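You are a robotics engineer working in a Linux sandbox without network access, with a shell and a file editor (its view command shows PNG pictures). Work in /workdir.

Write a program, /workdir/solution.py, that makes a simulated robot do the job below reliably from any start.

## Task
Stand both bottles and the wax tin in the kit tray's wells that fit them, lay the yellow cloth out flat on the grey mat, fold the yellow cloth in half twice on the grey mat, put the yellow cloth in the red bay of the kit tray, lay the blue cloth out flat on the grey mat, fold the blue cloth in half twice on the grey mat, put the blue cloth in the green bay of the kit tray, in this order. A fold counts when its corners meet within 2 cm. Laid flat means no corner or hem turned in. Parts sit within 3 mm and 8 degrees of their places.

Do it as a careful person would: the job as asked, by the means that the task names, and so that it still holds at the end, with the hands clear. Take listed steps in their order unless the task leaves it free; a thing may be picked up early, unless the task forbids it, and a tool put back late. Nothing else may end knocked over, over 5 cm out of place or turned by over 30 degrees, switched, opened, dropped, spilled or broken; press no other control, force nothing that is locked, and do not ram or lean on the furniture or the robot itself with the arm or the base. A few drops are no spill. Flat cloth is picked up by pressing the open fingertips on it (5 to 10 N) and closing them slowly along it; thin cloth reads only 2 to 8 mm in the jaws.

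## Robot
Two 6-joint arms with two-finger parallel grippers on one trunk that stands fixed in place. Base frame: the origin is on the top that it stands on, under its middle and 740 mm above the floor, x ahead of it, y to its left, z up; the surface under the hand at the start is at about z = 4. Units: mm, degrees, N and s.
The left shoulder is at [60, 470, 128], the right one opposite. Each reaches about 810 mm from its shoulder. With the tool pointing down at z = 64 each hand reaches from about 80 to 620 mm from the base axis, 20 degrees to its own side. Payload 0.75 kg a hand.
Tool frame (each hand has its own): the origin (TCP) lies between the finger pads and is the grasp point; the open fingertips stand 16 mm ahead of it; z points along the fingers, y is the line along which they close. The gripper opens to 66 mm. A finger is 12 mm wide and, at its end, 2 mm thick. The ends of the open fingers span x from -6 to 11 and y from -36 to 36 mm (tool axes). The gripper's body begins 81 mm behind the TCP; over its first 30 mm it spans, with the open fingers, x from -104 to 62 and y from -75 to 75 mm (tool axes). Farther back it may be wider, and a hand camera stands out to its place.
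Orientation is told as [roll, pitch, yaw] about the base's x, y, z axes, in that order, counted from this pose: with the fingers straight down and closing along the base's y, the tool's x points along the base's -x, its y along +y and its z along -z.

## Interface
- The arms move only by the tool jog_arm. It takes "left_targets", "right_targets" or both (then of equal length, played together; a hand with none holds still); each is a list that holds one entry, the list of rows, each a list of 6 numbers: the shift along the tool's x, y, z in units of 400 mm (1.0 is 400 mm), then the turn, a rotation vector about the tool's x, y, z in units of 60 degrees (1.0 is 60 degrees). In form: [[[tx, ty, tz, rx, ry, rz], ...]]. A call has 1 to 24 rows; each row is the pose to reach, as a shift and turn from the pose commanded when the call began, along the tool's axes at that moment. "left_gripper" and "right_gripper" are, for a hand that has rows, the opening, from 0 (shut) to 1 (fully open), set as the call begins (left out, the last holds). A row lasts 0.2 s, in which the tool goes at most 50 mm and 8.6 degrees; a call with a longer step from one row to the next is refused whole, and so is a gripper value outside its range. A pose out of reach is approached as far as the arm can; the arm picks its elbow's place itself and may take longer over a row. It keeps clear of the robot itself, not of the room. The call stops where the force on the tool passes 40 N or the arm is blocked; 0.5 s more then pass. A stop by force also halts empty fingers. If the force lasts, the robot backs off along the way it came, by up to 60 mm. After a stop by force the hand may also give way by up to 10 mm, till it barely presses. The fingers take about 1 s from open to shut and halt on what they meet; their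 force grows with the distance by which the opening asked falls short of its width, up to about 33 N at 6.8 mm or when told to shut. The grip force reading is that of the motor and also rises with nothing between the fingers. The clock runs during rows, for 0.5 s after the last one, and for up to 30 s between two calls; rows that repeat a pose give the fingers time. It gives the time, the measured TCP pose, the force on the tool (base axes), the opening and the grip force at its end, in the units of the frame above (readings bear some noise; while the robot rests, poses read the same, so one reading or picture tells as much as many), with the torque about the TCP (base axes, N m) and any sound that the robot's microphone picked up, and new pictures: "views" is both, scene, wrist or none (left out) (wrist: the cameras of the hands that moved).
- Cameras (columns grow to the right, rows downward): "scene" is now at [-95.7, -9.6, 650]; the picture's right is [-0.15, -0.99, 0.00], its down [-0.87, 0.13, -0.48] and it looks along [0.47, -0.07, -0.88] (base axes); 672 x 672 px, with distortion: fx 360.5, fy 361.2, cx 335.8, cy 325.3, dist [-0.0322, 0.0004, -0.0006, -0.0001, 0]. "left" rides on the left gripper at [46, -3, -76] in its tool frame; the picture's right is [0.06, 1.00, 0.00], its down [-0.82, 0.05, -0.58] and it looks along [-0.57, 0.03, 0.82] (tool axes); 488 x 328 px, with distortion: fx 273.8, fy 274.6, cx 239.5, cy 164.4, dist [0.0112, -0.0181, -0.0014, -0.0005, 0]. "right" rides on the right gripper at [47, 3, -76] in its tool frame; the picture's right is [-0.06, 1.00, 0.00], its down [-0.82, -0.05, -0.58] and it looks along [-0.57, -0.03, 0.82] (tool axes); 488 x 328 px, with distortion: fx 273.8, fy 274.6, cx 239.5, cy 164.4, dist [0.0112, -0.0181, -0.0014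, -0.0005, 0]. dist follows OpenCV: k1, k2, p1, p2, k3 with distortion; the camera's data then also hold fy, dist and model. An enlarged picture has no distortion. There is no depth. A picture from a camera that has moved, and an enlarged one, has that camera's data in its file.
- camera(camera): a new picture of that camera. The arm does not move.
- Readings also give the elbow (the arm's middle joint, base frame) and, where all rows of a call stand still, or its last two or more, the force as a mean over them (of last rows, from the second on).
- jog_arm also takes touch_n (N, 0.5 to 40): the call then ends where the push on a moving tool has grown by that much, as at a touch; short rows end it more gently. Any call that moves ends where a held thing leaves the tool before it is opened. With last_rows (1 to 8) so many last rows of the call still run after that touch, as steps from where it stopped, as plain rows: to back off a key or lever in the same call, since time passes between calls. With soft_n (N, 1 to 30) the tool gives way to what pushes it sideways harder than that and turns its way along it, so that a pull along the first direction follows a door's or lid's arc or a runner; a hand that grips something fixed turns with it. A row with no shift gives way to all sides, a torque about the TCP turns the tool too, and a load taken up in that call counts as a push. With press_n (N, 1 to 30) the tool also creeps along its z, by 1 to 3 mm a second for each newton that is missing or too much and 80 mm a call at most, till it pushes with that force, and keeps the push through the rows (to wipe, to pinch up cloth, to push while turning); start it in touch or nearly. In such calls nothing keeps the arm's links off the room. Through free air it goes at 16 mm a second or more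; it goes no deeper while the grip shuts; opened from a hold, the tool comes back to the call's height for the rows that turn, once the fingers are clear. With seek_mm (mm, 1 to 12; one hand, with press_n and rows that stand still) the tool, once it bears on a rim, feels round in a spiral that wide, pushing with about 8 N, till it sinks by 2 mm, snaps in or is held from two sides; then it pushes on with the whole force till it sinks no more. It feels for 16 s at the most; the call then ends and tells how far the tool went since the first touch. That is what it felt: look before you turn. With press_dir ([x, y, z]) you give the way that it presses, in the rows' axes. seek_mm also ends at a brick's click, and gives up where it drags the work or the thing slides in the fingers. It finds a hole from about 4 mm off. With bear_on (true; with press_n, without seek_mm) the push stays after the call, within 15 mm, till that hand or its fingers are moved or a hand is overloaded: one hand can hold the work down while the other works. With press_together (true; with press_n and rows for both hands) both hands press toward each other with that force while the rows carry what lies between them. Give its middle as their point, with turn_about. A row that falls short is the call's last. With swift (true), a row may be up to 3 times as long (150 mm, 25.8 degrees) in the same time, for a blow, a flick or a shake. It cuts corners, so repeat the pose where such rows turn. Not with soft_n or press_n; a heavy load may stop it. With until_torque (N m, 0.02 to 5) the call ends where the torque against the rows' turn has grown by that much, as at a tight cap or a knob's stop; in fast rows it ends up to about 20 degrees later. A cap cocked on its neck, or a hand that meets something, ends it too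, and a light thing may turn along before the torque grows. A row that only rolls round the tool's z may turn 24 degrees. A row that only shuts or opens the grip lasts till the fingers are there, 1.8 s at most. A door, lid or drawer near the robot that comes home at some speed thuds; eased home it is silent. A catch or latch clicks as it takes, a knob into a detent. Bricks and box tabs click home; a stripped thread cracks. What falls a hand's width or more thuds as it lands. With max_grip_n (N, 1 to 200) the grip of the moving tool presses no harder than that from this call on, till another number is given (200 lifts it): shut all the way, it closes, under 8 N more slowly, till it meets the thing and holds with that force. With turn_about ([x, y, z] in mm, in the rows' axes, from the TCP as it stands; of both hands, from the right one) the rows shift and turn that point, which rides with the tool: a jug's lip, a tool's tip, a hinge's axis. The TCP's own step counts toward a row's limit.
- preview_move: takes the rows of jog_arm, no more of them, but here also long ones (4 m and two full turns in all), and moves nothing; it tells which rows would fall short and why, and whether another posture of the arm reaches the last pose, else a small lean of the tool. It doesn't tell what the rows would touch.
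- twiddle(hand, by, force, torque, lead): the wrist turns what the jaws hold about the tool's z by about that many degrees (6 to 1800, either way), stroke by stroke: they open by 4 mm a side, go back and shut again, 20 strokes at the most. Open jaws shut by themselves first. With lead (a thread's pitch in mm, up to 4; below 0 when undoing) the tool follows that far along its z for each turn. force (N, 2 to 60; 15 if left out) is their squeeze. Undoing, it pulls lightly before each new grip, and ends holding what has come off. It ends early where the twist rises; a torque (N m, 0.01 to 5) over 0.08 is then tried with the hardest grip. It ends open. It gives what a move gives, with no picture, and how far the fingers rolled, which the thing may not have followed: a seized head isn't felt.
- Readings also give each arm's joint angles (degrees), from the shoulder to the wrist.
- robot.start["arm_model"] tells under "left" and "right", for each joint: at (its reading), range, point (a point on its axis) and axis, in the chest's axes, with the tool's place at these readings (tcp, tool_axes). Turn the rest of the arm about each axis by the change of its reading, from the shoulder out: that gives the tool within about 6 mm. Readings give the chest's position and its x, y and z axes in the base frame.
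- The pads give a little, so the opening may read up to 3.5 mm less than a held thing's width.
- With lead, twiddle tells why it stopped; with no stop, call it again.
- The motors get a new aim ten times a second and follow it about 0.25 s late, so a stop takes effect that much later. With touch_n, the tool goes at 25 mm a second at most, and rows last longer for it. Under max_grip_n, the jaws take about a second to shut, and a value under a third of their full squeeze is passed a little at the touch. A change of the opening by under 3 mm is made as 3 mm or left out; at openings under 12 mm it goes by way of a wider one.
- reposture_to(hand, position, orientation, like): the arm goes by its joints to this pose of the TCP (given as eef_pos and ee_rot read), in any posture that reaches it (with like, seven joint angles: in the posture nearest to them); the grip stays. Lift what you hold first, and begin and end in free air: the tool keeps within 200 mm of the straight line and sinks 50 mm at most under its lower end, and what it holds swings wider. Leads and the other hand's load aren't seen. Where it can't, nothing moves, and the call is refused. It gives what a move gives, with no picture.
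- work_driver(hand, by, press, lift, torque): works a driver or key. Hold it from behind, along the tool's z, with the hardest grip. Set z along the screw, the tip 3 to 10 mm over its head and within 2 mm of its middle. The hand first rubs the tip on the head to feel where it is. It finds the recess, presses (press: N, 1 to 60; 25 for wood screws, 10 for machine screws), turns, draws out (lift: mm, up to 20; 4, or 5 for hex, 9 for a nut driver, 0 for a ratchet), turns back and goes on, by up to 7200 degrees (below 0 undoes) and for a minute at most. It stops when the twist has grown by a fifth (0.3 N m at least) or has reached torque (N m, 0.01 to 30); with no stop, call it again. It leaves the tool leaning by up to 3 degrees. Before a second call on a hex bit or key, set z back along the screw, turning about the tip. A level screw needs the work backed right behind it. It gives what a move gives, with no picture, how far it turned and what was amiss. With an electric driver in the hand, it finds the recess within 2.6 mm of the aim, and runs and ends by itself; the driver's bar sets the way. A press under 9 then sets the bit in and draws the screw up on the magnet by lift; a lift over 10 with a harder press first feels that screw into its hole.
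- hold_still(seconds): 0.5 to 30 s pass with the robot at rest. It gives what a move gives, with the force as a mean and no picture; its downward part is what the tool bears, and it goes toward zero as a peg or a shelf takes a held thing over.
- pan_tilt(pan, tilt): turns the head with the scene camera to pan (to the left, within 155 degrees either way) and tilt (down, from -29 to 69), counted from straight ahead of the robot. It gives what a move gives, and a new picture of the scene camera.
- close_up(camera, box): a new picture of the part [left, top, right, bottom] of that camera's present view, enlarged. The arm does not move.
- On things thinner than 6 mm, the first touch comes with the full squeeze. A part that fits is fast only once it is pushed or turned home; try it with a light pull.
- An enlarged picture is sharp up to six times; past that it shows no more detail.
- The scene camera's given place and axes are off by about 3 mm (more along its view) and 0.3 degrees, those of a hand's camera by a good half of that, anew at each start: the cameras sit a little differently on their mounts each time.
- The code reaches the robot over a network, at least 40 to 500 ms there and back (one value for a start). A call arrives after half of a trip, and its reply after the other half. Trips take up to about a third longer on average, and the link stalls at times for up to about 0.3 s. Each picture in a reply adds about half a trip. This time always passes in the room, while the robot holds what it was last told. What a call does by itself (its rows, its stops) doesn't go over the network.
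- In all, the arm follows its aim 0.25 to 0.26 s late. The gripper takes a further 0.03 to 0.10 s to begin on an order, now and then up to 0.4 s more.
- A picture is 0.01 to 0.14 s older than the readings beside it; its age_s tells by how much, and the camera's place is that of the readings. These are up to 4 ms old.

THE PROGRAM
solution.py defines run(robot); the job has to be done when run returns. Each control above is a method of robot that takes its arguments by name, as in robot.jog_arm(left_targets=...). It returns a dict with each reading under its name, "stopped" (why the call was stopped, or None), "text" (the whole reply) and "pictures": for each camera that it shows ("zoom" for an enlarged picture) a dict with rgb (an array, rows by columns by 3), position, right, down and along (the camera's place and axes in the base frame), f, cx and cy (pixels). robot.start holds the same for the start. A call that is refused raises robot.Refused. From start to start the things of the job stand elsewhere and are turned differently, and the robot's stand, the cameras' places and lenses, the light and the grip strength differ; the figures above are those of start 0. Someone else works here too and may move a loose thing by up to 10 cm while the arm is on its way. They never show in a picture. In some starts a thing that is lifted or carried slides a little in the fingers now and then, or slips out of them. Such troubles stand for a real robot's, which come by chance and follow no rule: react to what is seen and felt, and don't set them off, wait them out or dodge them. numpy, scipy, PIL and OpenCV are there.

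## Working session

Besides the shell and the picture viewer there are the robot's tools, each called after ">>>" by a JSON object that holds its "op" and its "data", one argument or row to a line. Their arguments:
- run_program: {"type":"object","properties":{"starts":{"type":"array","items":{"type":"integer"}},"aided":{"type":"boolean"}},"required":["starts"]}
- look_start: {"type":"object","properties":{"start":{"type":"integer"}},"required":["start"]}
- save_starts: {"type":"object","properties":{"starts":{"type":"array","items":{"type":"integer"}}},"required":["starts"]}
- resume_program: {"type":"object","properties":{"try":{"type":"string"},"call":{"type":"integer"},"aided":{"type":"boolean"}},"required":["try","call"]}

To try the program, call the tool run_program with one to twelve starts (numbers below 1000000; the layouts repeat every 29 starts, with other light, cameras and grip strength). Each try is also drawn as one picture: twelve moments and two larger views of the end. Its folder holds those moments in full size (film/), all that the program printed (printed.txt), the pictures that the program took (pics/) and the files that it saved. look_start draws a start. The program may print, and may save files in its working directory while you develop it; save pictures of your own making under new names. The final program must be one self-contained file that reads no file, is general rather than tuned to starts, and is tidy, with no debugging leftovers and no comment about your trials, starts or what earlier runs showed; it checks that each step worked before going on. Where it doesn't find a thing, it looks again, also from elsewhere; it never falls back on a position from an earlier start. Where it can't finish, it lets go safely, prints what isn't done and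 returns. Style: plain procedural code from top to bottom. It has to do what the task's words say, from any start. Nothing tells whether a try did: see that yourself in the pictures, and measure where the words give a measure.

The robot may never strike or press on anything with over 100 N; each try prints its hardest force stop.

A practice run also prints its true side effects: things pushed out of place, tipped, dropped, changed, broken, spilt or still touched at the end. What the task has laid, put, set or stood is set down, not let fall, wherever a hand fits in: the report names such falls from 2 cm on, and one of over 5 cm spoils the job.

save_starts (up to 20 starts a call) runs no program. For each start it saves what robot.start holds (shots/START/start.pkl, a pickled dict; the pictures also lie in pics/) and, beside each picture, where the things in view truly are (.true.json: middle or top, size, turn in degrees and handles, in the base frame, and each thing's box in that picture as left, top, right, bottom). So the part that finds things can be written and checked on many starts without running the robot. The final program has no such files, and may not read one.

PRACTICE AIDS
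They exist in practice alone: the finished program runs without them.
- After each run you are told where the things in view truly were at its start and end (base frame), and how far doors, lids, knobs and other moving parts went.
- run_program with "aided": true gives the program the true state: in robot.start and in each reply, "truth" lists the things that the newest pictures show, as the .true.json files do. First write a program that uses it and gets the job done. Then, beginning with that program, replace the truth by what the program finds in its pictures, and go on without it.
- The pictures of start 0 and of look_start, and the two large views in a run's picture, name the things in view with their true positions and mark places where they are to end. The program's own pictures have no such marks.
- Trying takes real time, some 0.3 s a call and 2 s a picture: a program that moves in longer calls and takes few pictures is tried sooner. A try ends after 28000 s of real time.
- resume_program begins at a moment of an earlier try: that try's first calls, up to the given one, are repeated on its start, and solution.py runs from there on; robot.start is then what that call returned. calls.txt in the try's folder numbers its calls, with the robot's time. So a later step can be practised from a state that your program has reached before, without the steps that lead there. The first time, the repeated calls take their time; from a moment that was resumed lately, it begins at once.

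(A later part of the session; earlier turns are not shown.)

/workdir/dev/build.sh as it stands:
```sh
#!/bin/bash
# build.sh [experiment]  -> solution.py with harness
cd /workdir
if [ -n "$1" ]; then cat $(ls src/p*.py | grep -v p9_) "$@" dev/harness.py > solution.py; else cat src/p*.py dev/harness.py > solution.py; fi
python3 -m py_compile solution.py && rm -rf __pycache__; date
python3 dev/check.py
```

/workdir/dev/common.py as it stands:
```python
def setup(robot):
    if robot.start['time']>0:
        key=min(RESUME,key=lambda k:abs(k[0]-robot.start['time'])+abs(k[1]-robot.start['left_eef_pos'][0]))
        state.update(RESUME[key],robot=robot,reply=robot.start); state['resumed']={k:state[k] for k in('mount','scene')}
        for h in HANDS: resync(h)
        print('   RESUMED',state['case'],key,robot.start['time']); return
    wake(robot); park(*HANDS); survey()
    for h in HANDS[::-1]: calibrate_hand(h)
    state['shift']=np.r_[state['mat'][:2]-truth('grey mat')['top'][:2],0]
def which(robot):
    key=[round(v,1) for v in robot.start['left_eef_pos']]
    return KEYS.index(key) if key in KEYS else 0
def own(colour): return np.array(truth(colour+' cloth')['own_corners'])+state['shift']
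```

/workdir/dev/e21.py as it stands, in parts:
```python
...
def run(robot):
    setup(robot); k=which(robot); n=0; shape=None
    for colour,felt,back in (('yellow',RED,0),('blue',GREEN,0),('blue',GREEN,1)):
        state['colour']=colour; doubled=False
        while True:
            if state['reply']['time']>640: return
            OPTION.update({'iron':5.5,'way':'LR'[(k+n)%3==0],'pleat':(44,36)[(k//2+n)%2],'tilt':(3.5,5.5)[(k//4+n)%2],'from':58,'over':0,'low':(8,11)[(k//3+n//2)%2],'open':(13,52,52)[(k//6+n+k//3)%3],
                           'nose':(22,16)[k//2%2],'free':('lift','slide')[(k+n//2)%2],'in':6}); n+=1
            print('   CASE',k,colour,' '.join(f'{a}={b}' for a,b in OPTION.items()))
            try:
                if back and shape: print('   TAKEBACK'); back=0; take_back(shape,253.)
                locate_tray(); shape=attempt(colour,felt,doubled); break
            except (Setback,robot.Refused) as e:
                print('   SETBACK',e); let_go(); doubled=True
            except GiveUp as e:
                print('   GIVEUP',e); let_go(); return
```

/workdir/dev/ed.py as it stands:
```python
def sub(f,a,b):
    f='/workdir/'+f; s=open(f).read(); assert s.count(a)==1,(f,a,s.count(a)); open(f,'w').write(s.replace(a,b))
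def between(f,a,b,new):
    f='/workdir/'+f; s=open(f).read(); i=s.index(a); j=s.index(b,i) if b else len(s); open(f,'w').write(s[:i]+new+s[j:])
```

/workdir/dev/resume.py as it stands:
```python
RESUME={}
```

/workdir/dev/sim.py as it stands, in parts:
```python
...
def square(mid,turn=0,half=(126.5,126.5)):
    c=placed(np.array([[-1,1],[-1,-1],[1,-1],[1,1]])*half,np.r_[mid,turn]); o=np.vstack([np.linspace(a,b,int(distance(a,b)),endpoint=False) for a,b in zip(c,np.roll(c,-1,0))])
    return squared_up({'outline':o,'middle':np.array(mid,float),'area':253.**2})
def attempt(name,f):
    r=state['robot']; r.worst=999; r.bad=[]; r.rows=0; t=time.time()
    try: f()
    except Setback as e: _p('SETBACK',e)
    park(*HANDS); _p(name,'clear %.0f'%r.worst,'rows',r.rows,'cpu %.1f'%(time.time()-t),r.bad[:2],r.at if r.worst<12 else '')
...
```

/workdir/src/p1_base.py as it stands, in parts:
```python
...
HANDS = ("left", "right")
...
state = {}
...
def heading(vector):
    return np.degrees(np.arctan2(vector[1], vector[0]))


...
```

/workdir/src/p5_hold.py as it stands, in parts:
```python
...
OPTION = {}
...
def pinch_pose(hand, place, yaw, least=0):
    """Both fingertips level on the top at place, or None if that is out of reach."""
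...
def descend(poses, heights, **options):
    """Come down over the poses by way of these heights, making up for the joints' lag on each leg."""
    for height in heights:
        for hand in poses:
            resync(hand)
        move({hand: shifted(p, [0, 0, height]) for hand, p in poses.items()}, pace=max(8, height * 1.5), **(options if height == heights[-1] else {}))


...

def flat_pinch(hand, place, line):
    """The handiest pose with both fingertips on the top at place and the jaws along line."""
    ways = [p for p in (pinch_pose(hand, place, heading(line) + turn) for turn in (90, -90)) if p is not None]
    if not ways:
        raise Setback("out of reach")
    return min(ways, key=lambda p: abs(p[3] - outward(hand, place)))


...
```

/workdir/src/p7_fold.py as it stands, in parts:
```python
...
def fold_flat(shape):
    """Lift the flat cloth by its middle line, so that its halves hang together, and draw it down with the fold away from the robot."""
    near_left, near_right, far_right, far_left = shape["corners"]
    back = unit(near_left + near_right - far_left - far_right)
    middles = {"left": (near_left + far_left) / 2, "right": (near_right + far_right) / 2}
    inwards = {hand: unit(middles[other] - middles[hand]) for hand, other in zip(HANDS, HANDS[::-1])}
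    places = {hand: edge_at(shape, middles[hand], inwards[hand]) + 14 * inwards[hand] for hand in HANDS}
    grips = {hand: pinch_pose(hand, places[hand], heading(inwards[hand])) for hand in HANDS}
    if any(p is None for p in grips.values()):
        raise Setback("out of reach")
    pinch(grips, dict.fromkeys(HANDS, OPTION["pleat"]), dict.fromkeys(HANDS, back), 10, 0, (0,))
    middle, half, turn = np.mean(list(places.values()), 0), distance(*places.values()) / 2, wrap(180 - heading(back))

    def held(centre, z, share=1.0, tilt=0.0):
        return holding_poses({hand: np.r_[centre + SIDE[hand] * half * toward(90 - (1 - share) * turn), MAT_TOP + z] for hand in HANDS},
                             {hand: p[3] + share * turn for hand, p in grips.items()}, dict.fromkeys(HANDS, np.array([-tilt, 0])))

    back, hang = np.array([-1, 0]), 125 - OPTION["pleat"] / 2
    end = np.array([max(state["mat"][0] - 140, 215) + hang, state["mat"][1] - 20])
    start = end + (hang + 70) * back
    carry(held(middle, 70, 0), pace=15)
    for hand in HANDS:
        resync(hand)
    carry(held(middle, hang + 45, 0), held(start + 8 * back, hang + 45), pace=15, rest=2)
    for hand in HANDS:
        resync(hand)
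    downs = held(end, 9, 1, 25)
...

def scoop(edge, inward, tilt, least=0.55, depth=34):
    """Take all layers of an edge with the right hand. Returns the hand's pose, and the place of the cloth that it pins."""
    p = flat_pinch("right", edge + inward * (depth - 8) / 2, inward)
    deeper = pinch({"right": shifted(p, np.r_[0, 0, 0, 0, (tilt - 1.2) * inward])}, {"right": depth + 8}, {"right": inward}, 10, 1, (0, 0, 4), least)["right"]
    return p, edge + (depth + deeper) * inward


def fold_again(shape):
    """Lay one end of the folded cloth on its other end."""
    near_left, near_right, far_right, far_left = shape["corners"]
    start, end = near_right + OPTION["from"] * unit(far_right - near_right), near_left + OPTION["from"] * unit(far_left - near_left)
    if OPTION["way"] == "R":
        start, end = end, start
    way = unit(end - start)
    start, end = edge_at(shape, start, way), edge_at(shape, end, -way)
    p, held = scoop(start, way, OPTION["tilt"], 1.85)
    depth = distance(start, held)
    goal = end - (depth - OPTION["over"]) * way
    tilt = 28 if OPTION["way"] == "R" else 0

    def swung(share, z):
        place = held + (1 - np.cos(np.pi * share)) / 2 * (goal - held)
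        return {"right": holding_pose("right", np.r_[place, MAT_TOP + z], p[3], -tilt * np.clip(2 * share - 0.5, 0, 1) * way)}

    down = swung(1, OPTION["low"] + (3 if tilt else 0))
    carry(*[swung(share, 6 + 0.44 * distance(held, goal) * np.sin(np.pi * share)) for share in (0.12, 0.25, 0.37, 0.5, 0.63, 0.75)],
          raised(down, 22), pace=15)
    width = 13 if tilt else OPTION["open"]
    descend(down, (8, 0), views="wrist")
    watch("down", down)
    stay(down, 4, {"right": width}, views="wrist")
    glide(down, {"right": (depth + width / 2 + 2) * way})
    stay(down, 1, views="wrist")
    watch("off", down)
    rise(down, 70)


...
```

```bash
cd /workdir; cat src/p6_spread.py; cat src/p4_cloth.py; cat dev/sim.py
```

```text
# ---------------------------------------------------------------- spreading a cloth

def bite_of(tip):
    """How far inside and outside a tip the two fingers come down."""
    return tip.get("bite") or (34.0, 9.0)


def corner_pinches(hand, tip):
    """The ways in which a hand can pinch a tip of the cloth, as (cost, pose), best first."""
    bite = bite_of(tip)
    place = tip["place"] + tip["inward"] * (bite[0] - bite[1]) / 2
    ways = []
    for skew in (0, 25, -25, 50, -50):
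        for yaw in heading(tip["inward"]) + skew + np.array([90, -90]):
            for least in (0, 8, 16, 24):
                p = pinch_pose(hand, place, yaw, least)
                if p is not None and off_tray(place + np.outer([-1, 1], toward(yaw + 90)) * sum(bite) / 2).min() > 14:
                    ways.append((abs(skew) / 25 + np.linalg.norm(p[4:]) / 30 + abs(p[3] - outward(hand, place)) / 200, p))
    return sorted(ways, key=lambda way: way[0])


def landing_yaw(hand, p, inward, turn, way):
    """The yaw that lays a corner, pinched at p, with its other face up, once the cloth is turned and faces way along x."""
    facing_way = turn + wrap(heading([way, 0]) - heading(jaw_line(p, inward)) - turn)
    return p[3] + facing_way + 45 * way * SIDE[hand]


def pair_pinch(tips, middle):
    """The cost, the poses at which the hands pinch their tips together, and the yaws at which they lay them; or None."""
    across = tips["left"]["place"] - tips["right"]["place"]
    turn, way = wrap(90 - heading(across)), np.sign(cross(middle - tips["right"]["place"], across))
    ways = {hand: [] for hand in HANDS}
    for hand in HANDS:
        for cost, p in corner_pinches(hand, tips[hand]):
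            yaw = landing_yaw(hand, p, tips[hand]["inward"], turn, way)
            twist = abs(yaw - outward(hand, state["mat"][:2] + [0, 110 * SIDE[hand]]))
            if twist < 135:
                ways[hand].append((cost + twist / 400, p, yaw))
    for left, right in sorted(((a, b) for a in ways["left"] for b in ways["right"]), key=lambda pair: pair[0][0] ** 2 + pair[1][0] ** 2)[:300]:
        poses = {"left": left[1], "right": right[1]}
        closed = {hand: shifted(p, 18 * jaw_line(p, tips[hand]["inward"])) for hand, p in poses.items()}
        if clearance(closed) > 10 and clearance(poses) > 10:
            return {"cost": left[0] + right[0], "tips": tips, "turn": turn, "way": way,
                    "poses": poses, "yaws": {"left": left[2], "right": right[2]}}
    return None


def pair_merit(a, b, size, round_trip):
    """How likely two tips are neighbouring corners: clean ones, with one straight hem between them."""
    walk = abs(wrap(a["index"] - b["index"], round_trip))
    return (np.hypot(a["clean"], 0.2) * np.hypot(b["clean"], 0.2) * (distance(a["place"], b["place"]) / walk) ** 3
            * np.interp(walk / size, [0.5, 0.95, 1.04, 1.12], [0.2, 1, 1, 0.03]))


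def stretched(plan, middle, z, span, share=1.0):
    """The hands' poses with the cloth between them, when they have made that share of the turn which lines it up."""
    half = span / 2 * toward(90 - (1 - share) * plan["turn"])
    return holding_poses({hand: np.r_[middle + SIDE[hand] * half, z] for hand in HANDS},
                         {hand: p[3] + share * (plan["yaws"][hand] - p[3]) for hand, p in plan["poses"].items()})


def lifting_steps(plan, size):
    """The steps from a pinch of two tips to where the cloth hangs free over the mat."""
    ends = [tip["place"] + bite_of(tip)[0] * jaw_line(plan["poses"][hand], tip["inward"]) for hand, tip in plan["tips"].items()]
    between, over = np.mean(ends, 0), np.array([np.clip(state["mat"][0], 300, 360), state["mat"][1]])
    return [stretched(plan, between + share * (over - between), z, distance(*ends) - 12, share)
            for share, z in ((0, 90), (0.25, 190), (0.5, size + 10), (0.75, size + 30), (1, size + 30))]


def best_pair(shape, tips, size):
    """The best way to take two tips together, with its merit; or None."""
    pairs = [(pair_merit(a, b, size, len(shape["outline"])), a, b) for a in tips for b in tips
             if a["place"][1] - b["place"][1] > -0.25 * distance(a["place"], b["place"]) and distance(a["place"], b["place"]) > 100]
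    best = None
    for merit, a, b in sorted(pairs, key=lambda pair: -pair[0])[:10]:
        if best and best["merit"] > merit:
            break
        plan = pair_pinch({"left": a, "right": b}, shape["middle"])
        if plan and (not best or merit / (1 + plan["cost"] / 4) > best["merit"]):
            try:
                best = dict(plan, merit=merit / (1 + plan["cost"] / 4), lift=lifting_steps(plan, size))
            except Setback:
                continue
    return best


def corner_tips(shape):
    """The corners of a shape's quadrilateral as tips."""
    corners, tips = shape["corners"], []
    for k, corner in enumerate(corners):
        sides = [unit(corners[k - 3] - corner), unit(corners[k - 1] - corner)]
        tips.append({"place": corner, "sides": sides, "inward": unit(sum(sides)), "clean": 1 / (1 + (shape["missing"][k] / 20) ** 2),
                     "index": np.linalg.norm(shape["outline"] - corner, axis=1).argmin()})
    return tips


def trail(hand, p, inward, stroke, size):
    """Lift the cloth that a hand has pinched at p so that it falls open, and draw it out across the mat. Returns where the hand let go."""
    mat = state["mat"]
    tail, head = (np.array([215, -110]), np.array([370, 190])) if hand == "left" else (np.array([220, 170]), mat[:2] + [70, -120])
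    yaw = outward(hand, head) + wrap(p[3] + heading(head - tail) - heading(jaw_line(p, inward)) - outward(hand, head))
    yaw = np.clip(yaw, outward(hand, head) - 130, outward(hand, head) + 130)
    long = 1.36 * size
    carry({hand: shifted(p, [0, 0, 60])}, {hand: holding_pose(hand, [*(0.8 * p[:2] + 0.2 * tail), long], (p[3] + yaw) / 2)},
          {hand: holding_pose(hand, [*tail, long + 20], yaw)}, pace=30, rest=3)
    tilt = 25 * unit(tail - head)
    carry(*[{hand: holding_pose(hand, [*(tail + share * (head - tail)), z], yaw, share * tilt)}
            for share, z in ((0.2, long - 70), (0.75, 70), (1, 30))], pace=25)
    set_down({hand: holding_pose(hand, [*head, surface(head) + 8], yaw, tilt)}, {hand: unit(tail - head)}, stroke)
    return head + 20 * unit(head - tail)


def best_single(tips):
    """The hand, the tip and the pose for taking one of the tips."""
    options = [(tip["clean"] / (1 + cost / 4), hand, tip, p) for tip in tips for hand in HANDS for cost, p in corner_pinches(hand, tip)[:1]]
    if not options:
        raise GiveUp("the cloth is out of reach")
    return max(options, key=lambda option: option[0])[1:]


def draw_out(shape, size):
    """Trail the cloth by its best tip."""
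    hand, tip, p = best_single(shape["tips"])
    pinch({hand: p}, {hand: sum(bite_of(tip))}, {hand: tip["inward"]})
    return [(trail(hand, p, tip["inward"], bite_of(tip)[0], size), tip["clean"])]


def shake_out(shape, size):
    """Trail a doubled cloth by a pleat of its top layer, so that the layers part."""
    hand, tip, p = best_single([dict(tip, bite=(72.0, -28.0)) for tip in shape["tips"]])
    pinch({hand: p}, {hand: sum(bite_of(tip))}, {hand: tip["inward"]}, 4, 0)
    trail(hand, p, tip["inward"], 20, size)
    return []


def pinch_pair(plan):
    return pinch(plan["poses"], {hand: sum(bite_of(plan["tips"][hand])) for hand in HANDS}, {hand: plan["tips"][hand]["inward"] for hand in HANDS})


def lay_middle():
    """The place on the mat at which both hands reach a flat cloth best."""
    mat = state["mat"]
    return mat[:2] + np.clip([370, -25] - mat[:2], -12, 12)


def stretch_and_lay(plan, size):
    """Lift the cloth by two tips, stretch it between the hands and draw it down on the mat, over the mat's edge."""
    pinch_pair(plan)
    carry(*plan["lift"], pace=30)
    taut = pull_taut() - 4
    span, middle, way = min(taut, size - 20), lay_middle(), plan["way"]
    inset = np.clip((size - span) / 2, 15, 30)
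    start = np.array([max(state["mat"][0] - way * (MAT_SIZE / 2 + 55), 135 if span > 170 else 220), middle[1]])
    end = middle + [way * (size / 2 - inset - 10), 0]
    print("   SPAN", round(taut), "way", way, [gap(hand) for hand in HANDS])
    carry(stretched(plan, start - [way * 15, 0], size + 30, span), pace=25, rest=3)
    places = {hand: end + [0, SIDE[hand] * span / 2] for hand in HANDS}
    inwards = {hand: unit([-way, -SIDE[hand]]) for hand in HANDS}
    downs = holding_poses({hand: np.r_[places[hand], MAT_TOP + 8] for hand in HANDS}, plan["yaws"],
                          {hand: 25 * inwards[hand] for hand in HANDS})
    carry(*[stretched(plan, start + [way * far, 0], size - drop, span) for far, drop in ((0, 10), (50, 45), (110, 95))],
          stretched(plan, end - [way * 70, 0], 65, span), raised(downs, 16), pace=20)
    set_down(downs, inwards, 1.4 * inset)
    return [(places[hand] - 25 * inwards[hand], plan["tips"][hand]["clean"] * (1 if size - 80 < taut < size - 20 else 0.4)) for hand in HANDS]


def on_mat(points, margin=0.0):
    mat = state["mat"]
    return np.abs((np.asarray(points) - mat[:2]) @ turn_z(mat[2])[:2, :2]).max() < MAT_SIZE / 2 - margin


def nearly_flat(shape, size):
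    return np.abs(shape["sides"] / size - 1).max() < 0.08 and shape["area"] > 0.88 * size ** 2


def lies_flat(shape, size):
    """An upturned near corner seems to fall shorter than a far one, as the camera sees it aslant."""
    return np.abs(shape["sides"] / size - 1).max() < 0.04 and shape["ragged"] < 11 and np.all(shape["missing"] < [14, 17, 10, 10])


def spread(colour, doubled=False):
    """Lay a cloth out flat on the mat. Returns its shape."""
    size, known, ironed, area, stalled = CLOTH_SIZE[colour], [], 0, 0.0, 0
    for turn in range(24):
        shape = see_cloth(colour)
        stalled = stalled + 1 if shape["area"] < min(0.68 * size ** 2, area + 0.05 * size ** 2) else 0
        area = shape["area"]
        try:
            if nearly_flat(shape, size) and abs(heading(shape["corners"][0] - shape["corners"][1]) - 90) < 20:
                middle = shape["corners"].mean(0)
                rough = [k for k, corner in enumerate(shape["corners"]) if ironed < 2 and shape["missing"][k] > (10 if ironed else 7)
                         or not ironed and any(distance(corner, place) < 45 for place, _ in known)]
                if not on_mat(shape["corners"], 2) or distance(middle, lay_middle()) > 32:
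                    slide(shape, lay_middle() - middle)
                    continue
                if rough:
                    ironed += 1
                    for k in rough:
                        iron(corner_tips(shape)[k], "left" if k in (0, 3) else "right", np.clip(2 * shape["missing"][k] + 22, 48, 85))
                    continue
                if lies_flat(shape, size):
                    return shape
            ironed = 0
            if stalled > 1 or doubled and turn == 0 and area < 0.6 * size ** 2:
                known, area, stalled = shake_out(shape, size), 0.0, 0
                continue
            for tip in shape["tips"]:
                tip["clean"] = max([tip["clean"]] + [0.6 * clean for place, clean in known if distance(place, tip["place"]) < 30])
            pair = best_pair(shape, shape["tips"], size)
            print("   PAIR", pair and ([t["place"].round().tolist() for t in pair["tips"].values()], round(pair["merit"], 3)))
            known = stretch_and_lay(pair, size) if pair and pair["merit"] > (0.04 if turn else 0.1) else draw_out(shape, size)
        except (Setback, state["robot"].Refused) as trouble:
            print("   SETBACK", trouble)
            let_go()
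            known = []
    raise GiveUp(f"the {colour} cloth would not lie flat")


# ---------------------------------------------------------------- seeing cloth

CLOTH_SIZE = {"yellow": 253.0, "blue": 253.0}


def region_mask(camera, corners):
    """The pixels that show the inside of a polygon."""
    border = np.vstack([np.linspace(a, b, 12) for a, b in zip(corners, np.roll(corners, -1, 0))])
    mask = np.zeros(camera["rgb"].shape[:2], np.uint8)
    return cv2.fillPoly(mask, [project(camera, border).round().astype(np.int32)], 1) > 0


def free_table():
    """The table to the left of the tray."""
    near, far = placed([[-TRAY_SIZE[0] / 2, TRAY_SIZE[1] / 2 + 4], [TRAY_SIZE[0] / 2, TRAY_SIZE[1] / 2 + 4]], state["tray"])
    return np.insert([[10, near[1]], near, far, [745, far[1]], [745, 560], [10, 560]], 2, 0, 1)


def cloth_mask(camera, colour, region):
    _, hue, saturation, value = balanced(camera)
    if colour == "yellow":
        mask = (hue > 34) & (hue < 85) & (saturation > 0.24) & (value > 0.15)
    else:
        mask = (hue > 195) & (hue < 240) & (saturation > 0.22) & (value > 0.12)
    return biggest(opened(mask & region_mask(camera, region), 3))


def cloth_shape(camera, colour, z, region):
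    """The cloth's outline at height z (anticlockwise, a point each mm), its area and its tips; None if unseen."""
    mask = cloth_mask(camera, colour, region)
    if mask.sum() < 300:
        return None
    contour = max(cv2.findContours(mask.astype(np.uint8), cv2.RETR_EXTERNAL, cv2.CHAIN_APPROX_NONE)[0], key=len)
    ring = on_plane(camera, gaussian_filter1d(contour[:, 0].astype(float), 1.2, axis=0, mode="wrap"), z)[:, :2]
    area = cv2.contourArea(ring.astype(np.float32), True)
    ring = ring[::1 if area > 0 else -1]
    ring = np.vstack([ring, ring[:1]])
    walked = np.r_[0, np.cumsum(np.linalg.norm(np.diff(ring, axis=0), axis=1))]
    outline = np.stack([np.interp(np.arange(walked[-1]), walked, ring[:, k]) for k in (0, 1)], 1)
    light = cv2.GaussianBlur(camera["rgb"].astype(np.float32).mean(2), (0, 0), 1.5)
    shape = {"outline": outline, "area": abs(area), "middle": on_plane(camera, np.argwhere(mask)[::7, ::-1], z).mean(0)[:2]}
    shape["tips"] = find_tips(outline, lambda points: sample(light, project(camera, np.insert(points, 2, z, -1))))
    return shape


def fit_line(points):
    """A point on the best line through the points, its way from the first to the last, and the scatter."""
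    middle = points.mean(0)
    _, spread, axes = np.linalg.svd(points - middle, full_matrices=False)
    return middle, axes[0] * np.sign(axes[0] @ (points[-1] - points[0])), spread[1] / np.sqrt(len(points))


def cross(a, b):
    return a[..., 0] * b[..., 1] - a[..., 1] * b[..., 0]


def crossing(first, second):
    return first[0] + first[1] * cross(second[0] - first[0], second[1]) / (cross(first[1], second[1]) + 1e-9)


def find_tips(outline, light_at):
    """The pointed places of an outline. Each is rated by how much it looks like a corner of one flat layer."""
    ahead, behind = np.roll(outline, -16, 0) - outline, np.roll(outline, 16, 0) - outline
    angles = np.degrees(np.arctan2(cross(ahead, behind), (ahead * behind).sum(1))) % 360
    tips = []
    for index in np.flatnonzero((angles == minimum_filter1d(angles, 25, mode="wrap")) & (angles < 140)):
        sides = [fit_line(outline.take(index + way * np.arange(5, 28), 0, mode="wrap")) for way in (1, -1)]
        place, angle = outline[index], (heading(sides[1][1]) - heading(sides[0][1])) % 360
        blunt = distance(crossing(*sides), place)
        spokes = toward(heading(sides[0][1]) + angle * np.linspace(0.18, 0.82, 9)).T
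        light = light_at(place + np.arange(9, 34, 2)[:, None, None] * spokes)
        uneven = np.std(light) / np.mean(light)
        flaws = [(angle - 90) / 16, max(blunt - 1.2, 0) / 1.6, (sides[0][2] + sides[1][2]) / 1.2, uneven / 0.05]
        tips.append({"place": place, "index": index, "angle": angle, "sides": [side[1] for side in sides], "flaws": flaws,
                     "inward": toward(heading(sides[0][1]) + angle / 2), "clean": 1 / (1 + np.sum(np.square(flaws)) / 2)})
    return tips


def quadrilateral(outline):
    """The corners (near left, near right, far right, far left) where the outline's four main sides cross."""
    corners = cv2.boxPoints(cv2.minAreaRect(outline.astype(np.float32))).astype(float)
    corners = corners[np.argsort([(heading(corner - corners.mean(0)) - 90) % 360 for corner in corners])]
    for band in (30, 12, 5):
        lines = []
        for a, b in zip(corners, np.roll(corners, -1, 0)):
            along, off = (outline - a) @ unit(b - a) / distance(a, b), cross(unit(b - a), outline - a)
            near = np.flatnonzero((np.abs(along - 0.5) < 0.38) & (np.abs(off) < band))
            lines.append(fit_line(outline[near[np.argsort(along[near])]]) if len(near) > 20 else (a, unit(b - a)))
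        corners = np.array([crossing(lines[k - 1], lines[k]) for k in range(4)])
    return corners


def squared_up(shape):
    """Add to a shape its quadrilateral, the sides' lengths, and how far the outline strays from corners and sides."""
    corners, outline = quadrilateral(shape["outline"]), shape["outline"]
    ends = list(zip(corners, np.roll(corners, -1, 0)))
    off = np.min([cross(unit(b - a), outline - a) for a, b in ends], 0)
    from_corners = np.linalg.norm(outline[:, None] - corners, axis=2)
    return dict(shape, corners=corners, sides=np.array([distance(a, b) for a, b in ends]), missing=from_corners.min(0),
                ragged=np.abs(off[from_corners.min(1) > 25]).max(initial=0))


def see_cloth(colour, lift=1.5):
    """The shape of a cloth that lies on the table, from an enlarged picture."""
    park(*HANDS)
    for _ in range(3):
        rough = cloth_shape(scene_picture(), colour, MAT_TOP, free_table())
        if rough:
            camera = scene_zoom(np.insert(rough["outline"], 2, MAT_TOP, 1))
            shape = cloth_shape(camera, colour, surface(rough["middle"]) + lift, free_table())
            if shape and shape["area"] > 0.1 * CLOTH_SIZE[colour] ** 2:
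                report(colour, squared_up(shape))
                return squared_up(shape)
    raise GiveUp(f"the {colour} cloth was not found")
# dry run of planning functions on a logged state
import sys; sys.path.insert(0,'/workdir/dev')
from load import *
exec(open('/workdir/solution.py').read().split('# ======== dev harness')[0])
L=log(runs(20)[int(sys.argv[1])]); i=[i for i,d in enumerate(L) if 'do_cloth' in d['stack']][0]
state.update(pickle.loads(L[i-1]['state'])); state['reply']=[d for d in L[:i] if d['what']=='jog_arm'][-1]
import time
class R:
    rows=0
    def jog_arm(s,**kw):
        r=dict(state['reply'],stopped=None,text='')
        for h in HANDS:
            if h+'_targets' in kw:
                rows=np.array([[0]*6]+kw[h+'_targets'][0]); st=np.linalg.norm(np.diff(rows[:,:3],axis=0),axis=1).max()*400
                rot=Rotation.from_rotvec(rows[:,3:]*60,degrees=True); tu=np.degrees((rot[:-1].inv()*rot[1:]).magnitude()).max()
                assert st<50 and tu<8.6,(st,tu)
                p,a=state['command'][h]; r[h+'_eef_pos']=p+a@rows[-1,:3]*400; r[h+'_ee_rot']=Rotation.from_matrix(a@rot[-1].as_matrix()@FINGERS_DOWN).as_euler('xyz',degrees=True); r[h+'_finger_gap']=2.1; r[h+'_gripper_force']=30; r[h+'_joint angles']=np.insert(inverse(h,r[h+'_eef_pos'],a@rot[-1].as_matrix())[0],2,0)
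                n=len(rows)-1
        old=state['reply']; state['reply']=r; P={h:where(h) for h in HANDS}; state['reply']=old; s.rows+=n
        s.worst=min(s.worst,clearance(P)); s.at=[f.name for f in __import__('traceback').extract_stack()][-5:-1] if s.worst==clearance(P) else getattr(s,'at',0); s.bad+=[(h,P[h].round(),joints_for(h,P[h])[0][3:].round(),round(joints_for(h,P[h])[1])) for h in HANDS if not reachable(h,P[h],0)]
        return r
state['robot']=R(); held_state=lambda:0
def square(mid,turn=0,half=(126.5,126.5)):
    c=placed(np.array([[-1,1],[-1,-1],[1,-1],[1,1]])*half,np.r_[mid,turn]); o=np.vstack([np.linspace(a,b,int(distance(a,b)),endpoint=False) for a,b in zip(c,np.roll(c,-1,0))])
    return squared_up({'outline':o,'middle':np.array(mid,float),'area':253.**2})
def attempt(name,f):
    r=state['robot']; r.worst=999; r.bad=[]; r.rows=0; t=time.time()
    try: f()
    except Setback as e: _p('SETBACK',e)
    park(*HANDS); _p(name,'clear %.0f'%r.worst,'rows',r.rows,'cpu %.1f'%(time.time()-t),r.bad[:2],r.at if r.worst<12 else '')
_p=print; print=lambda *a:0; scene_zoom=lambda *a:0
if __name__=='__main__':
  for h in HANDS: resync(h)
  _p([(read_joints(h).round(),state['reply'][h+'_joint angles']) for h in HANDS])
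  m=lay_middle(); sh=square(m,5); T=corner_tips(sh); _p(state['mat'])
  watch=lambda t,d:t=='down' and _p('   down',d['right'].round()); note=lambda *a:0; state['colour']='yellow'
  OPTION.update({'iron':5.5,'pleat':44,'tilt':5.5,'from':58,'over':0,'low':8,'open':52,'nose':22,'free':'lift','in':6})
  for mid,turn in ((m,5),(m+[25,0],-12),(m-[25,15],12)):
    attempt('fold1',lambda:fold_flat(square(mid,turn)))
  x=max(state['mat'][0]-140,215)+63; y=state['mat'][1]-20
  for way in 'LR':
    OPTION['way']=way
    attempt('fold2'+way,lambda:fold_again(square([x,y],2,(63,126))))
    pk=square([x,y+(63 if way=='L' else -63)],2,(63,63))
    attempt('even',lambda:even_up(pk,0 if way=='L' else 1,'left' if way=='L' else 'right',MAT_TOP))
    for felt in (RED,GREEN): attempt('stow',lambda:stow(pk,felt))
```

```bash
cd /workdir; cat > /tmp/e.py <<'E'
import sys; sys.path.insert(0,'/workdir/dev')
from ed import sub, between
sub('src/p5_hold.py','def flat_pinch(hand, place, line):','def flat_pinch(hand, place, line, least=0):')
sub('src/p5_hold.py','pinch_pose(hand, place, heading(line) + turn) for turn','pinch_pose(hand, place, heading(line) + turn, least) for turn')
sub('src/p7_fold.py','grips = {hand: pinch_pose(hand, places[hand], heading(inwards[hand])) for hand in HANDS}',
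 'lean = OPTION["face"]\n    grips = {hand: pinch_pose(hand, places[hand], heading(inwards[hand]) + (0 if lean else 180), lean) for hand in HANDS}')
sub('src/p7_fold.py','dict.fromkeys(HANDS, np.array([-tilt, 0])))','dict.fromkeys(HANDS, np.array([-tilt, 0])), lean)')
sub('src/p7_fold.py','end = np.array([max(state["mat"][0] - 140, 215) + hang, state["mat"][1] - 20])','end = np.array([max(state["mat"][0] - 148, 215) + hang, max(state["mat"][1] - 26, -75)])')
sub('src/p7_fold.py','def scoop(edge, inward, tilt, least=0.55, depth=34):','def scoop(edge, inward, tilt, least=0.55, lean=0, depth=34):')
sub('src/p7_fold.py','edge + inward * (depth - 8) / 2, inward)','edge + inward * (depth - 8) / 2, inward, lean)')
sub('src/p7_fold.py','''    p, held = scoop(start, way, OPTION["tilt"], 1.85)
''','''    tilt = 28 if OPTION["way"] == "R" else 0
    width = 13 if tilt else OPTION["open"]
    lean = round(np.linalg.norm(flat_pinch("right", start + 8 * way if tilt else end + (width / 2 - 8) * way, way)[4:]))
    p, held = scoop(start, way, OPTION["tilt"], 1.85, lean)
''')
sub('src/p7_fold.py','''    tilt = 28 if OPTION["way"] == "R" else 0

    def swung''','''
    def swung''')
sub('src/p7_fold.py','-tilt * np.clip(2 * share - 0.5, 0, 1) * way)}','-tilt * np.clip(2 * share - 0.5, 0, 1) * way, p[4:])}')
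sub('src/p7_fold.py','''    width = 13 if tilt else OPTION["open"]
    descend(down''','''    descend(down''')
sub('dev/sim.py',"'open':52,","'open':34,'face':12,")
sub('dev/sim.py',"    attempt('fold1',lambda:fold_flat(square(mid,turn)))","    for OPTION['face'] in (0,12): attempt('fold1',lambda:fold_flat(square(mid,turn)))")
sub('dev/sim.py',"x=max(state['mat'][0]-140,215)+63; y=state['mat'][1]-20","x=max(state['mat'][0]-148,215)+63; y=max(state['mat'][1]-26,-75)")
E
python3 /tmp/e.py; dev/build.sh dev/keys.py dev/resume.py dev/common.py dev/log1.py dev/e21.py; for k in 8 10 5; do python3 dev/sim.py $k | tail -n +2 | cut -c1-260; done
```

```text
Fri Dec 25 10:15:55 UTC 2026
undefined: set()
[394.11 -12.27  -0.02]
fold1 clear 59 rows 113 cpu 0.5 [] 
fold1 clear 20 rows 109 cpu 0.5 [] 
fold1 clear 59 rows 116 cpu 0.4 [] 
fold1 clear 20 rows 112 cpu 0.4 [] 
fold1 clear 59 rows 113 cpu 0.4 [] 
fold1 clear 20 rows 108 cpu 0.4 [] 
   down [293.  53.  26.   2.  28.   1.]
fold2L clear 210 rows 89 cpu 0.2 [] 
even clear 347 rows 54 cpu 0.1 [] 
stow clear 343 rows 79 cpu 0.2 [] 
stow clear 338 rows 84 cpu 0.2 [] 
   down [ 303. -136.   29.    2.   15.   20.]
fold2R clear 220 rows 85 cpu 0.2 [] 
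even clear 418 rows 46 cpu 0.1 [] 
stow clear 463 rows 64 cpu 0.1 [] 
stow clear 457 rows 75 cpu 0.2 [] 
[341.11 -59.08  -0.09]
fold1 clear 51 rows 114 cpu 0.6 [] 
fold1 clear 20 rows 110 cpu 0.6 [] 
fold1 clear 51 rows 116 cpu 0.5 [] 
fold1 clear 20 rows 111 cpu 0.4 [] 
fold1 clear 51 rows 113 cpu 0.4 [] 
fold1 clear 20 rows 109 cpu 0.4 [] 
   down [270.  17.  28.   2.   0.   0.]
fold2L clear 239 rows 87 cpu 0.2 [] 
even clear 309 rows 58 cpu 0.1 [] 
stow clear 376 rows 78 cpu 0.2 [] 
stow clear 367 rows 81 cpu 0.2 [] 
   down [ 276. -175.   29.    2.   -1.   28.]
fold2R clear 254 rows 79 cpu 0.2 [] 
even clear 451 rows 46 cpu 0.1 [] 
stow clear 496 rows 65 cpu 0.1 [] 
stow clear 487 rows 70 cpu 0.1 [] 
[389.19 -10.23  -0.13]
fold1 clear 57 rows 113 cpu 0.4 [] 
fold1 clear 20 rows 109 cpu 0.4 [] 
fold1 clear 57 rows 116 cpu 0.4 [] 
fold1 clear 20 rows 111 cpu 0.4 [] 
fold1 clear 57 rows 113 cpu 0.4 [] 
fold1 clear 20 rows 108 cpu 0.4 [] 
   down [288.  55.  26.   2.  28.   1.]
fold2L clear 208 rows 90 cpu 0.2 [] 
even clear 349 rows 54 cpu 0.1 [] 
stow clear 341 rows 78 cpu 0.2 [] 
stow clear 335 rows 86 cpu 0.2 [] 
   down [ 298. -134.   29.    2.   15.   20.]
fold2R clear 218 rows 84 cpu 0.2 [] 
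even clear 416 rows 46 cpu 0.2 [] 
stow clear 461 rows 63 cpu 0.1 [] 
stow clear 454 rows 75 cpu 0.2 [] 
```

```bash
cd /workdir; cat > /tmp/e.py <<'E'
import sys; sys.path.insert(0,'/workdir/dev')
from ed import sub, between
sub('dev/e21.py',"'open':(13,52,52)[(k//6+n+k//3)%3],","'open':(13,34,34)[(k//6+n+k//3)%3],'face':(0,12)[(k+n//2)%2],")
E
python3 /tmp/e.py; dev/build.sh dev/keys.py dev/resume.py dev/common.py dev/log1.py dev/e21.py; cp -r src dev/src_027
```

```text
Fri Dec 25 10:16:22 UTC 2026
undefined: set()
```

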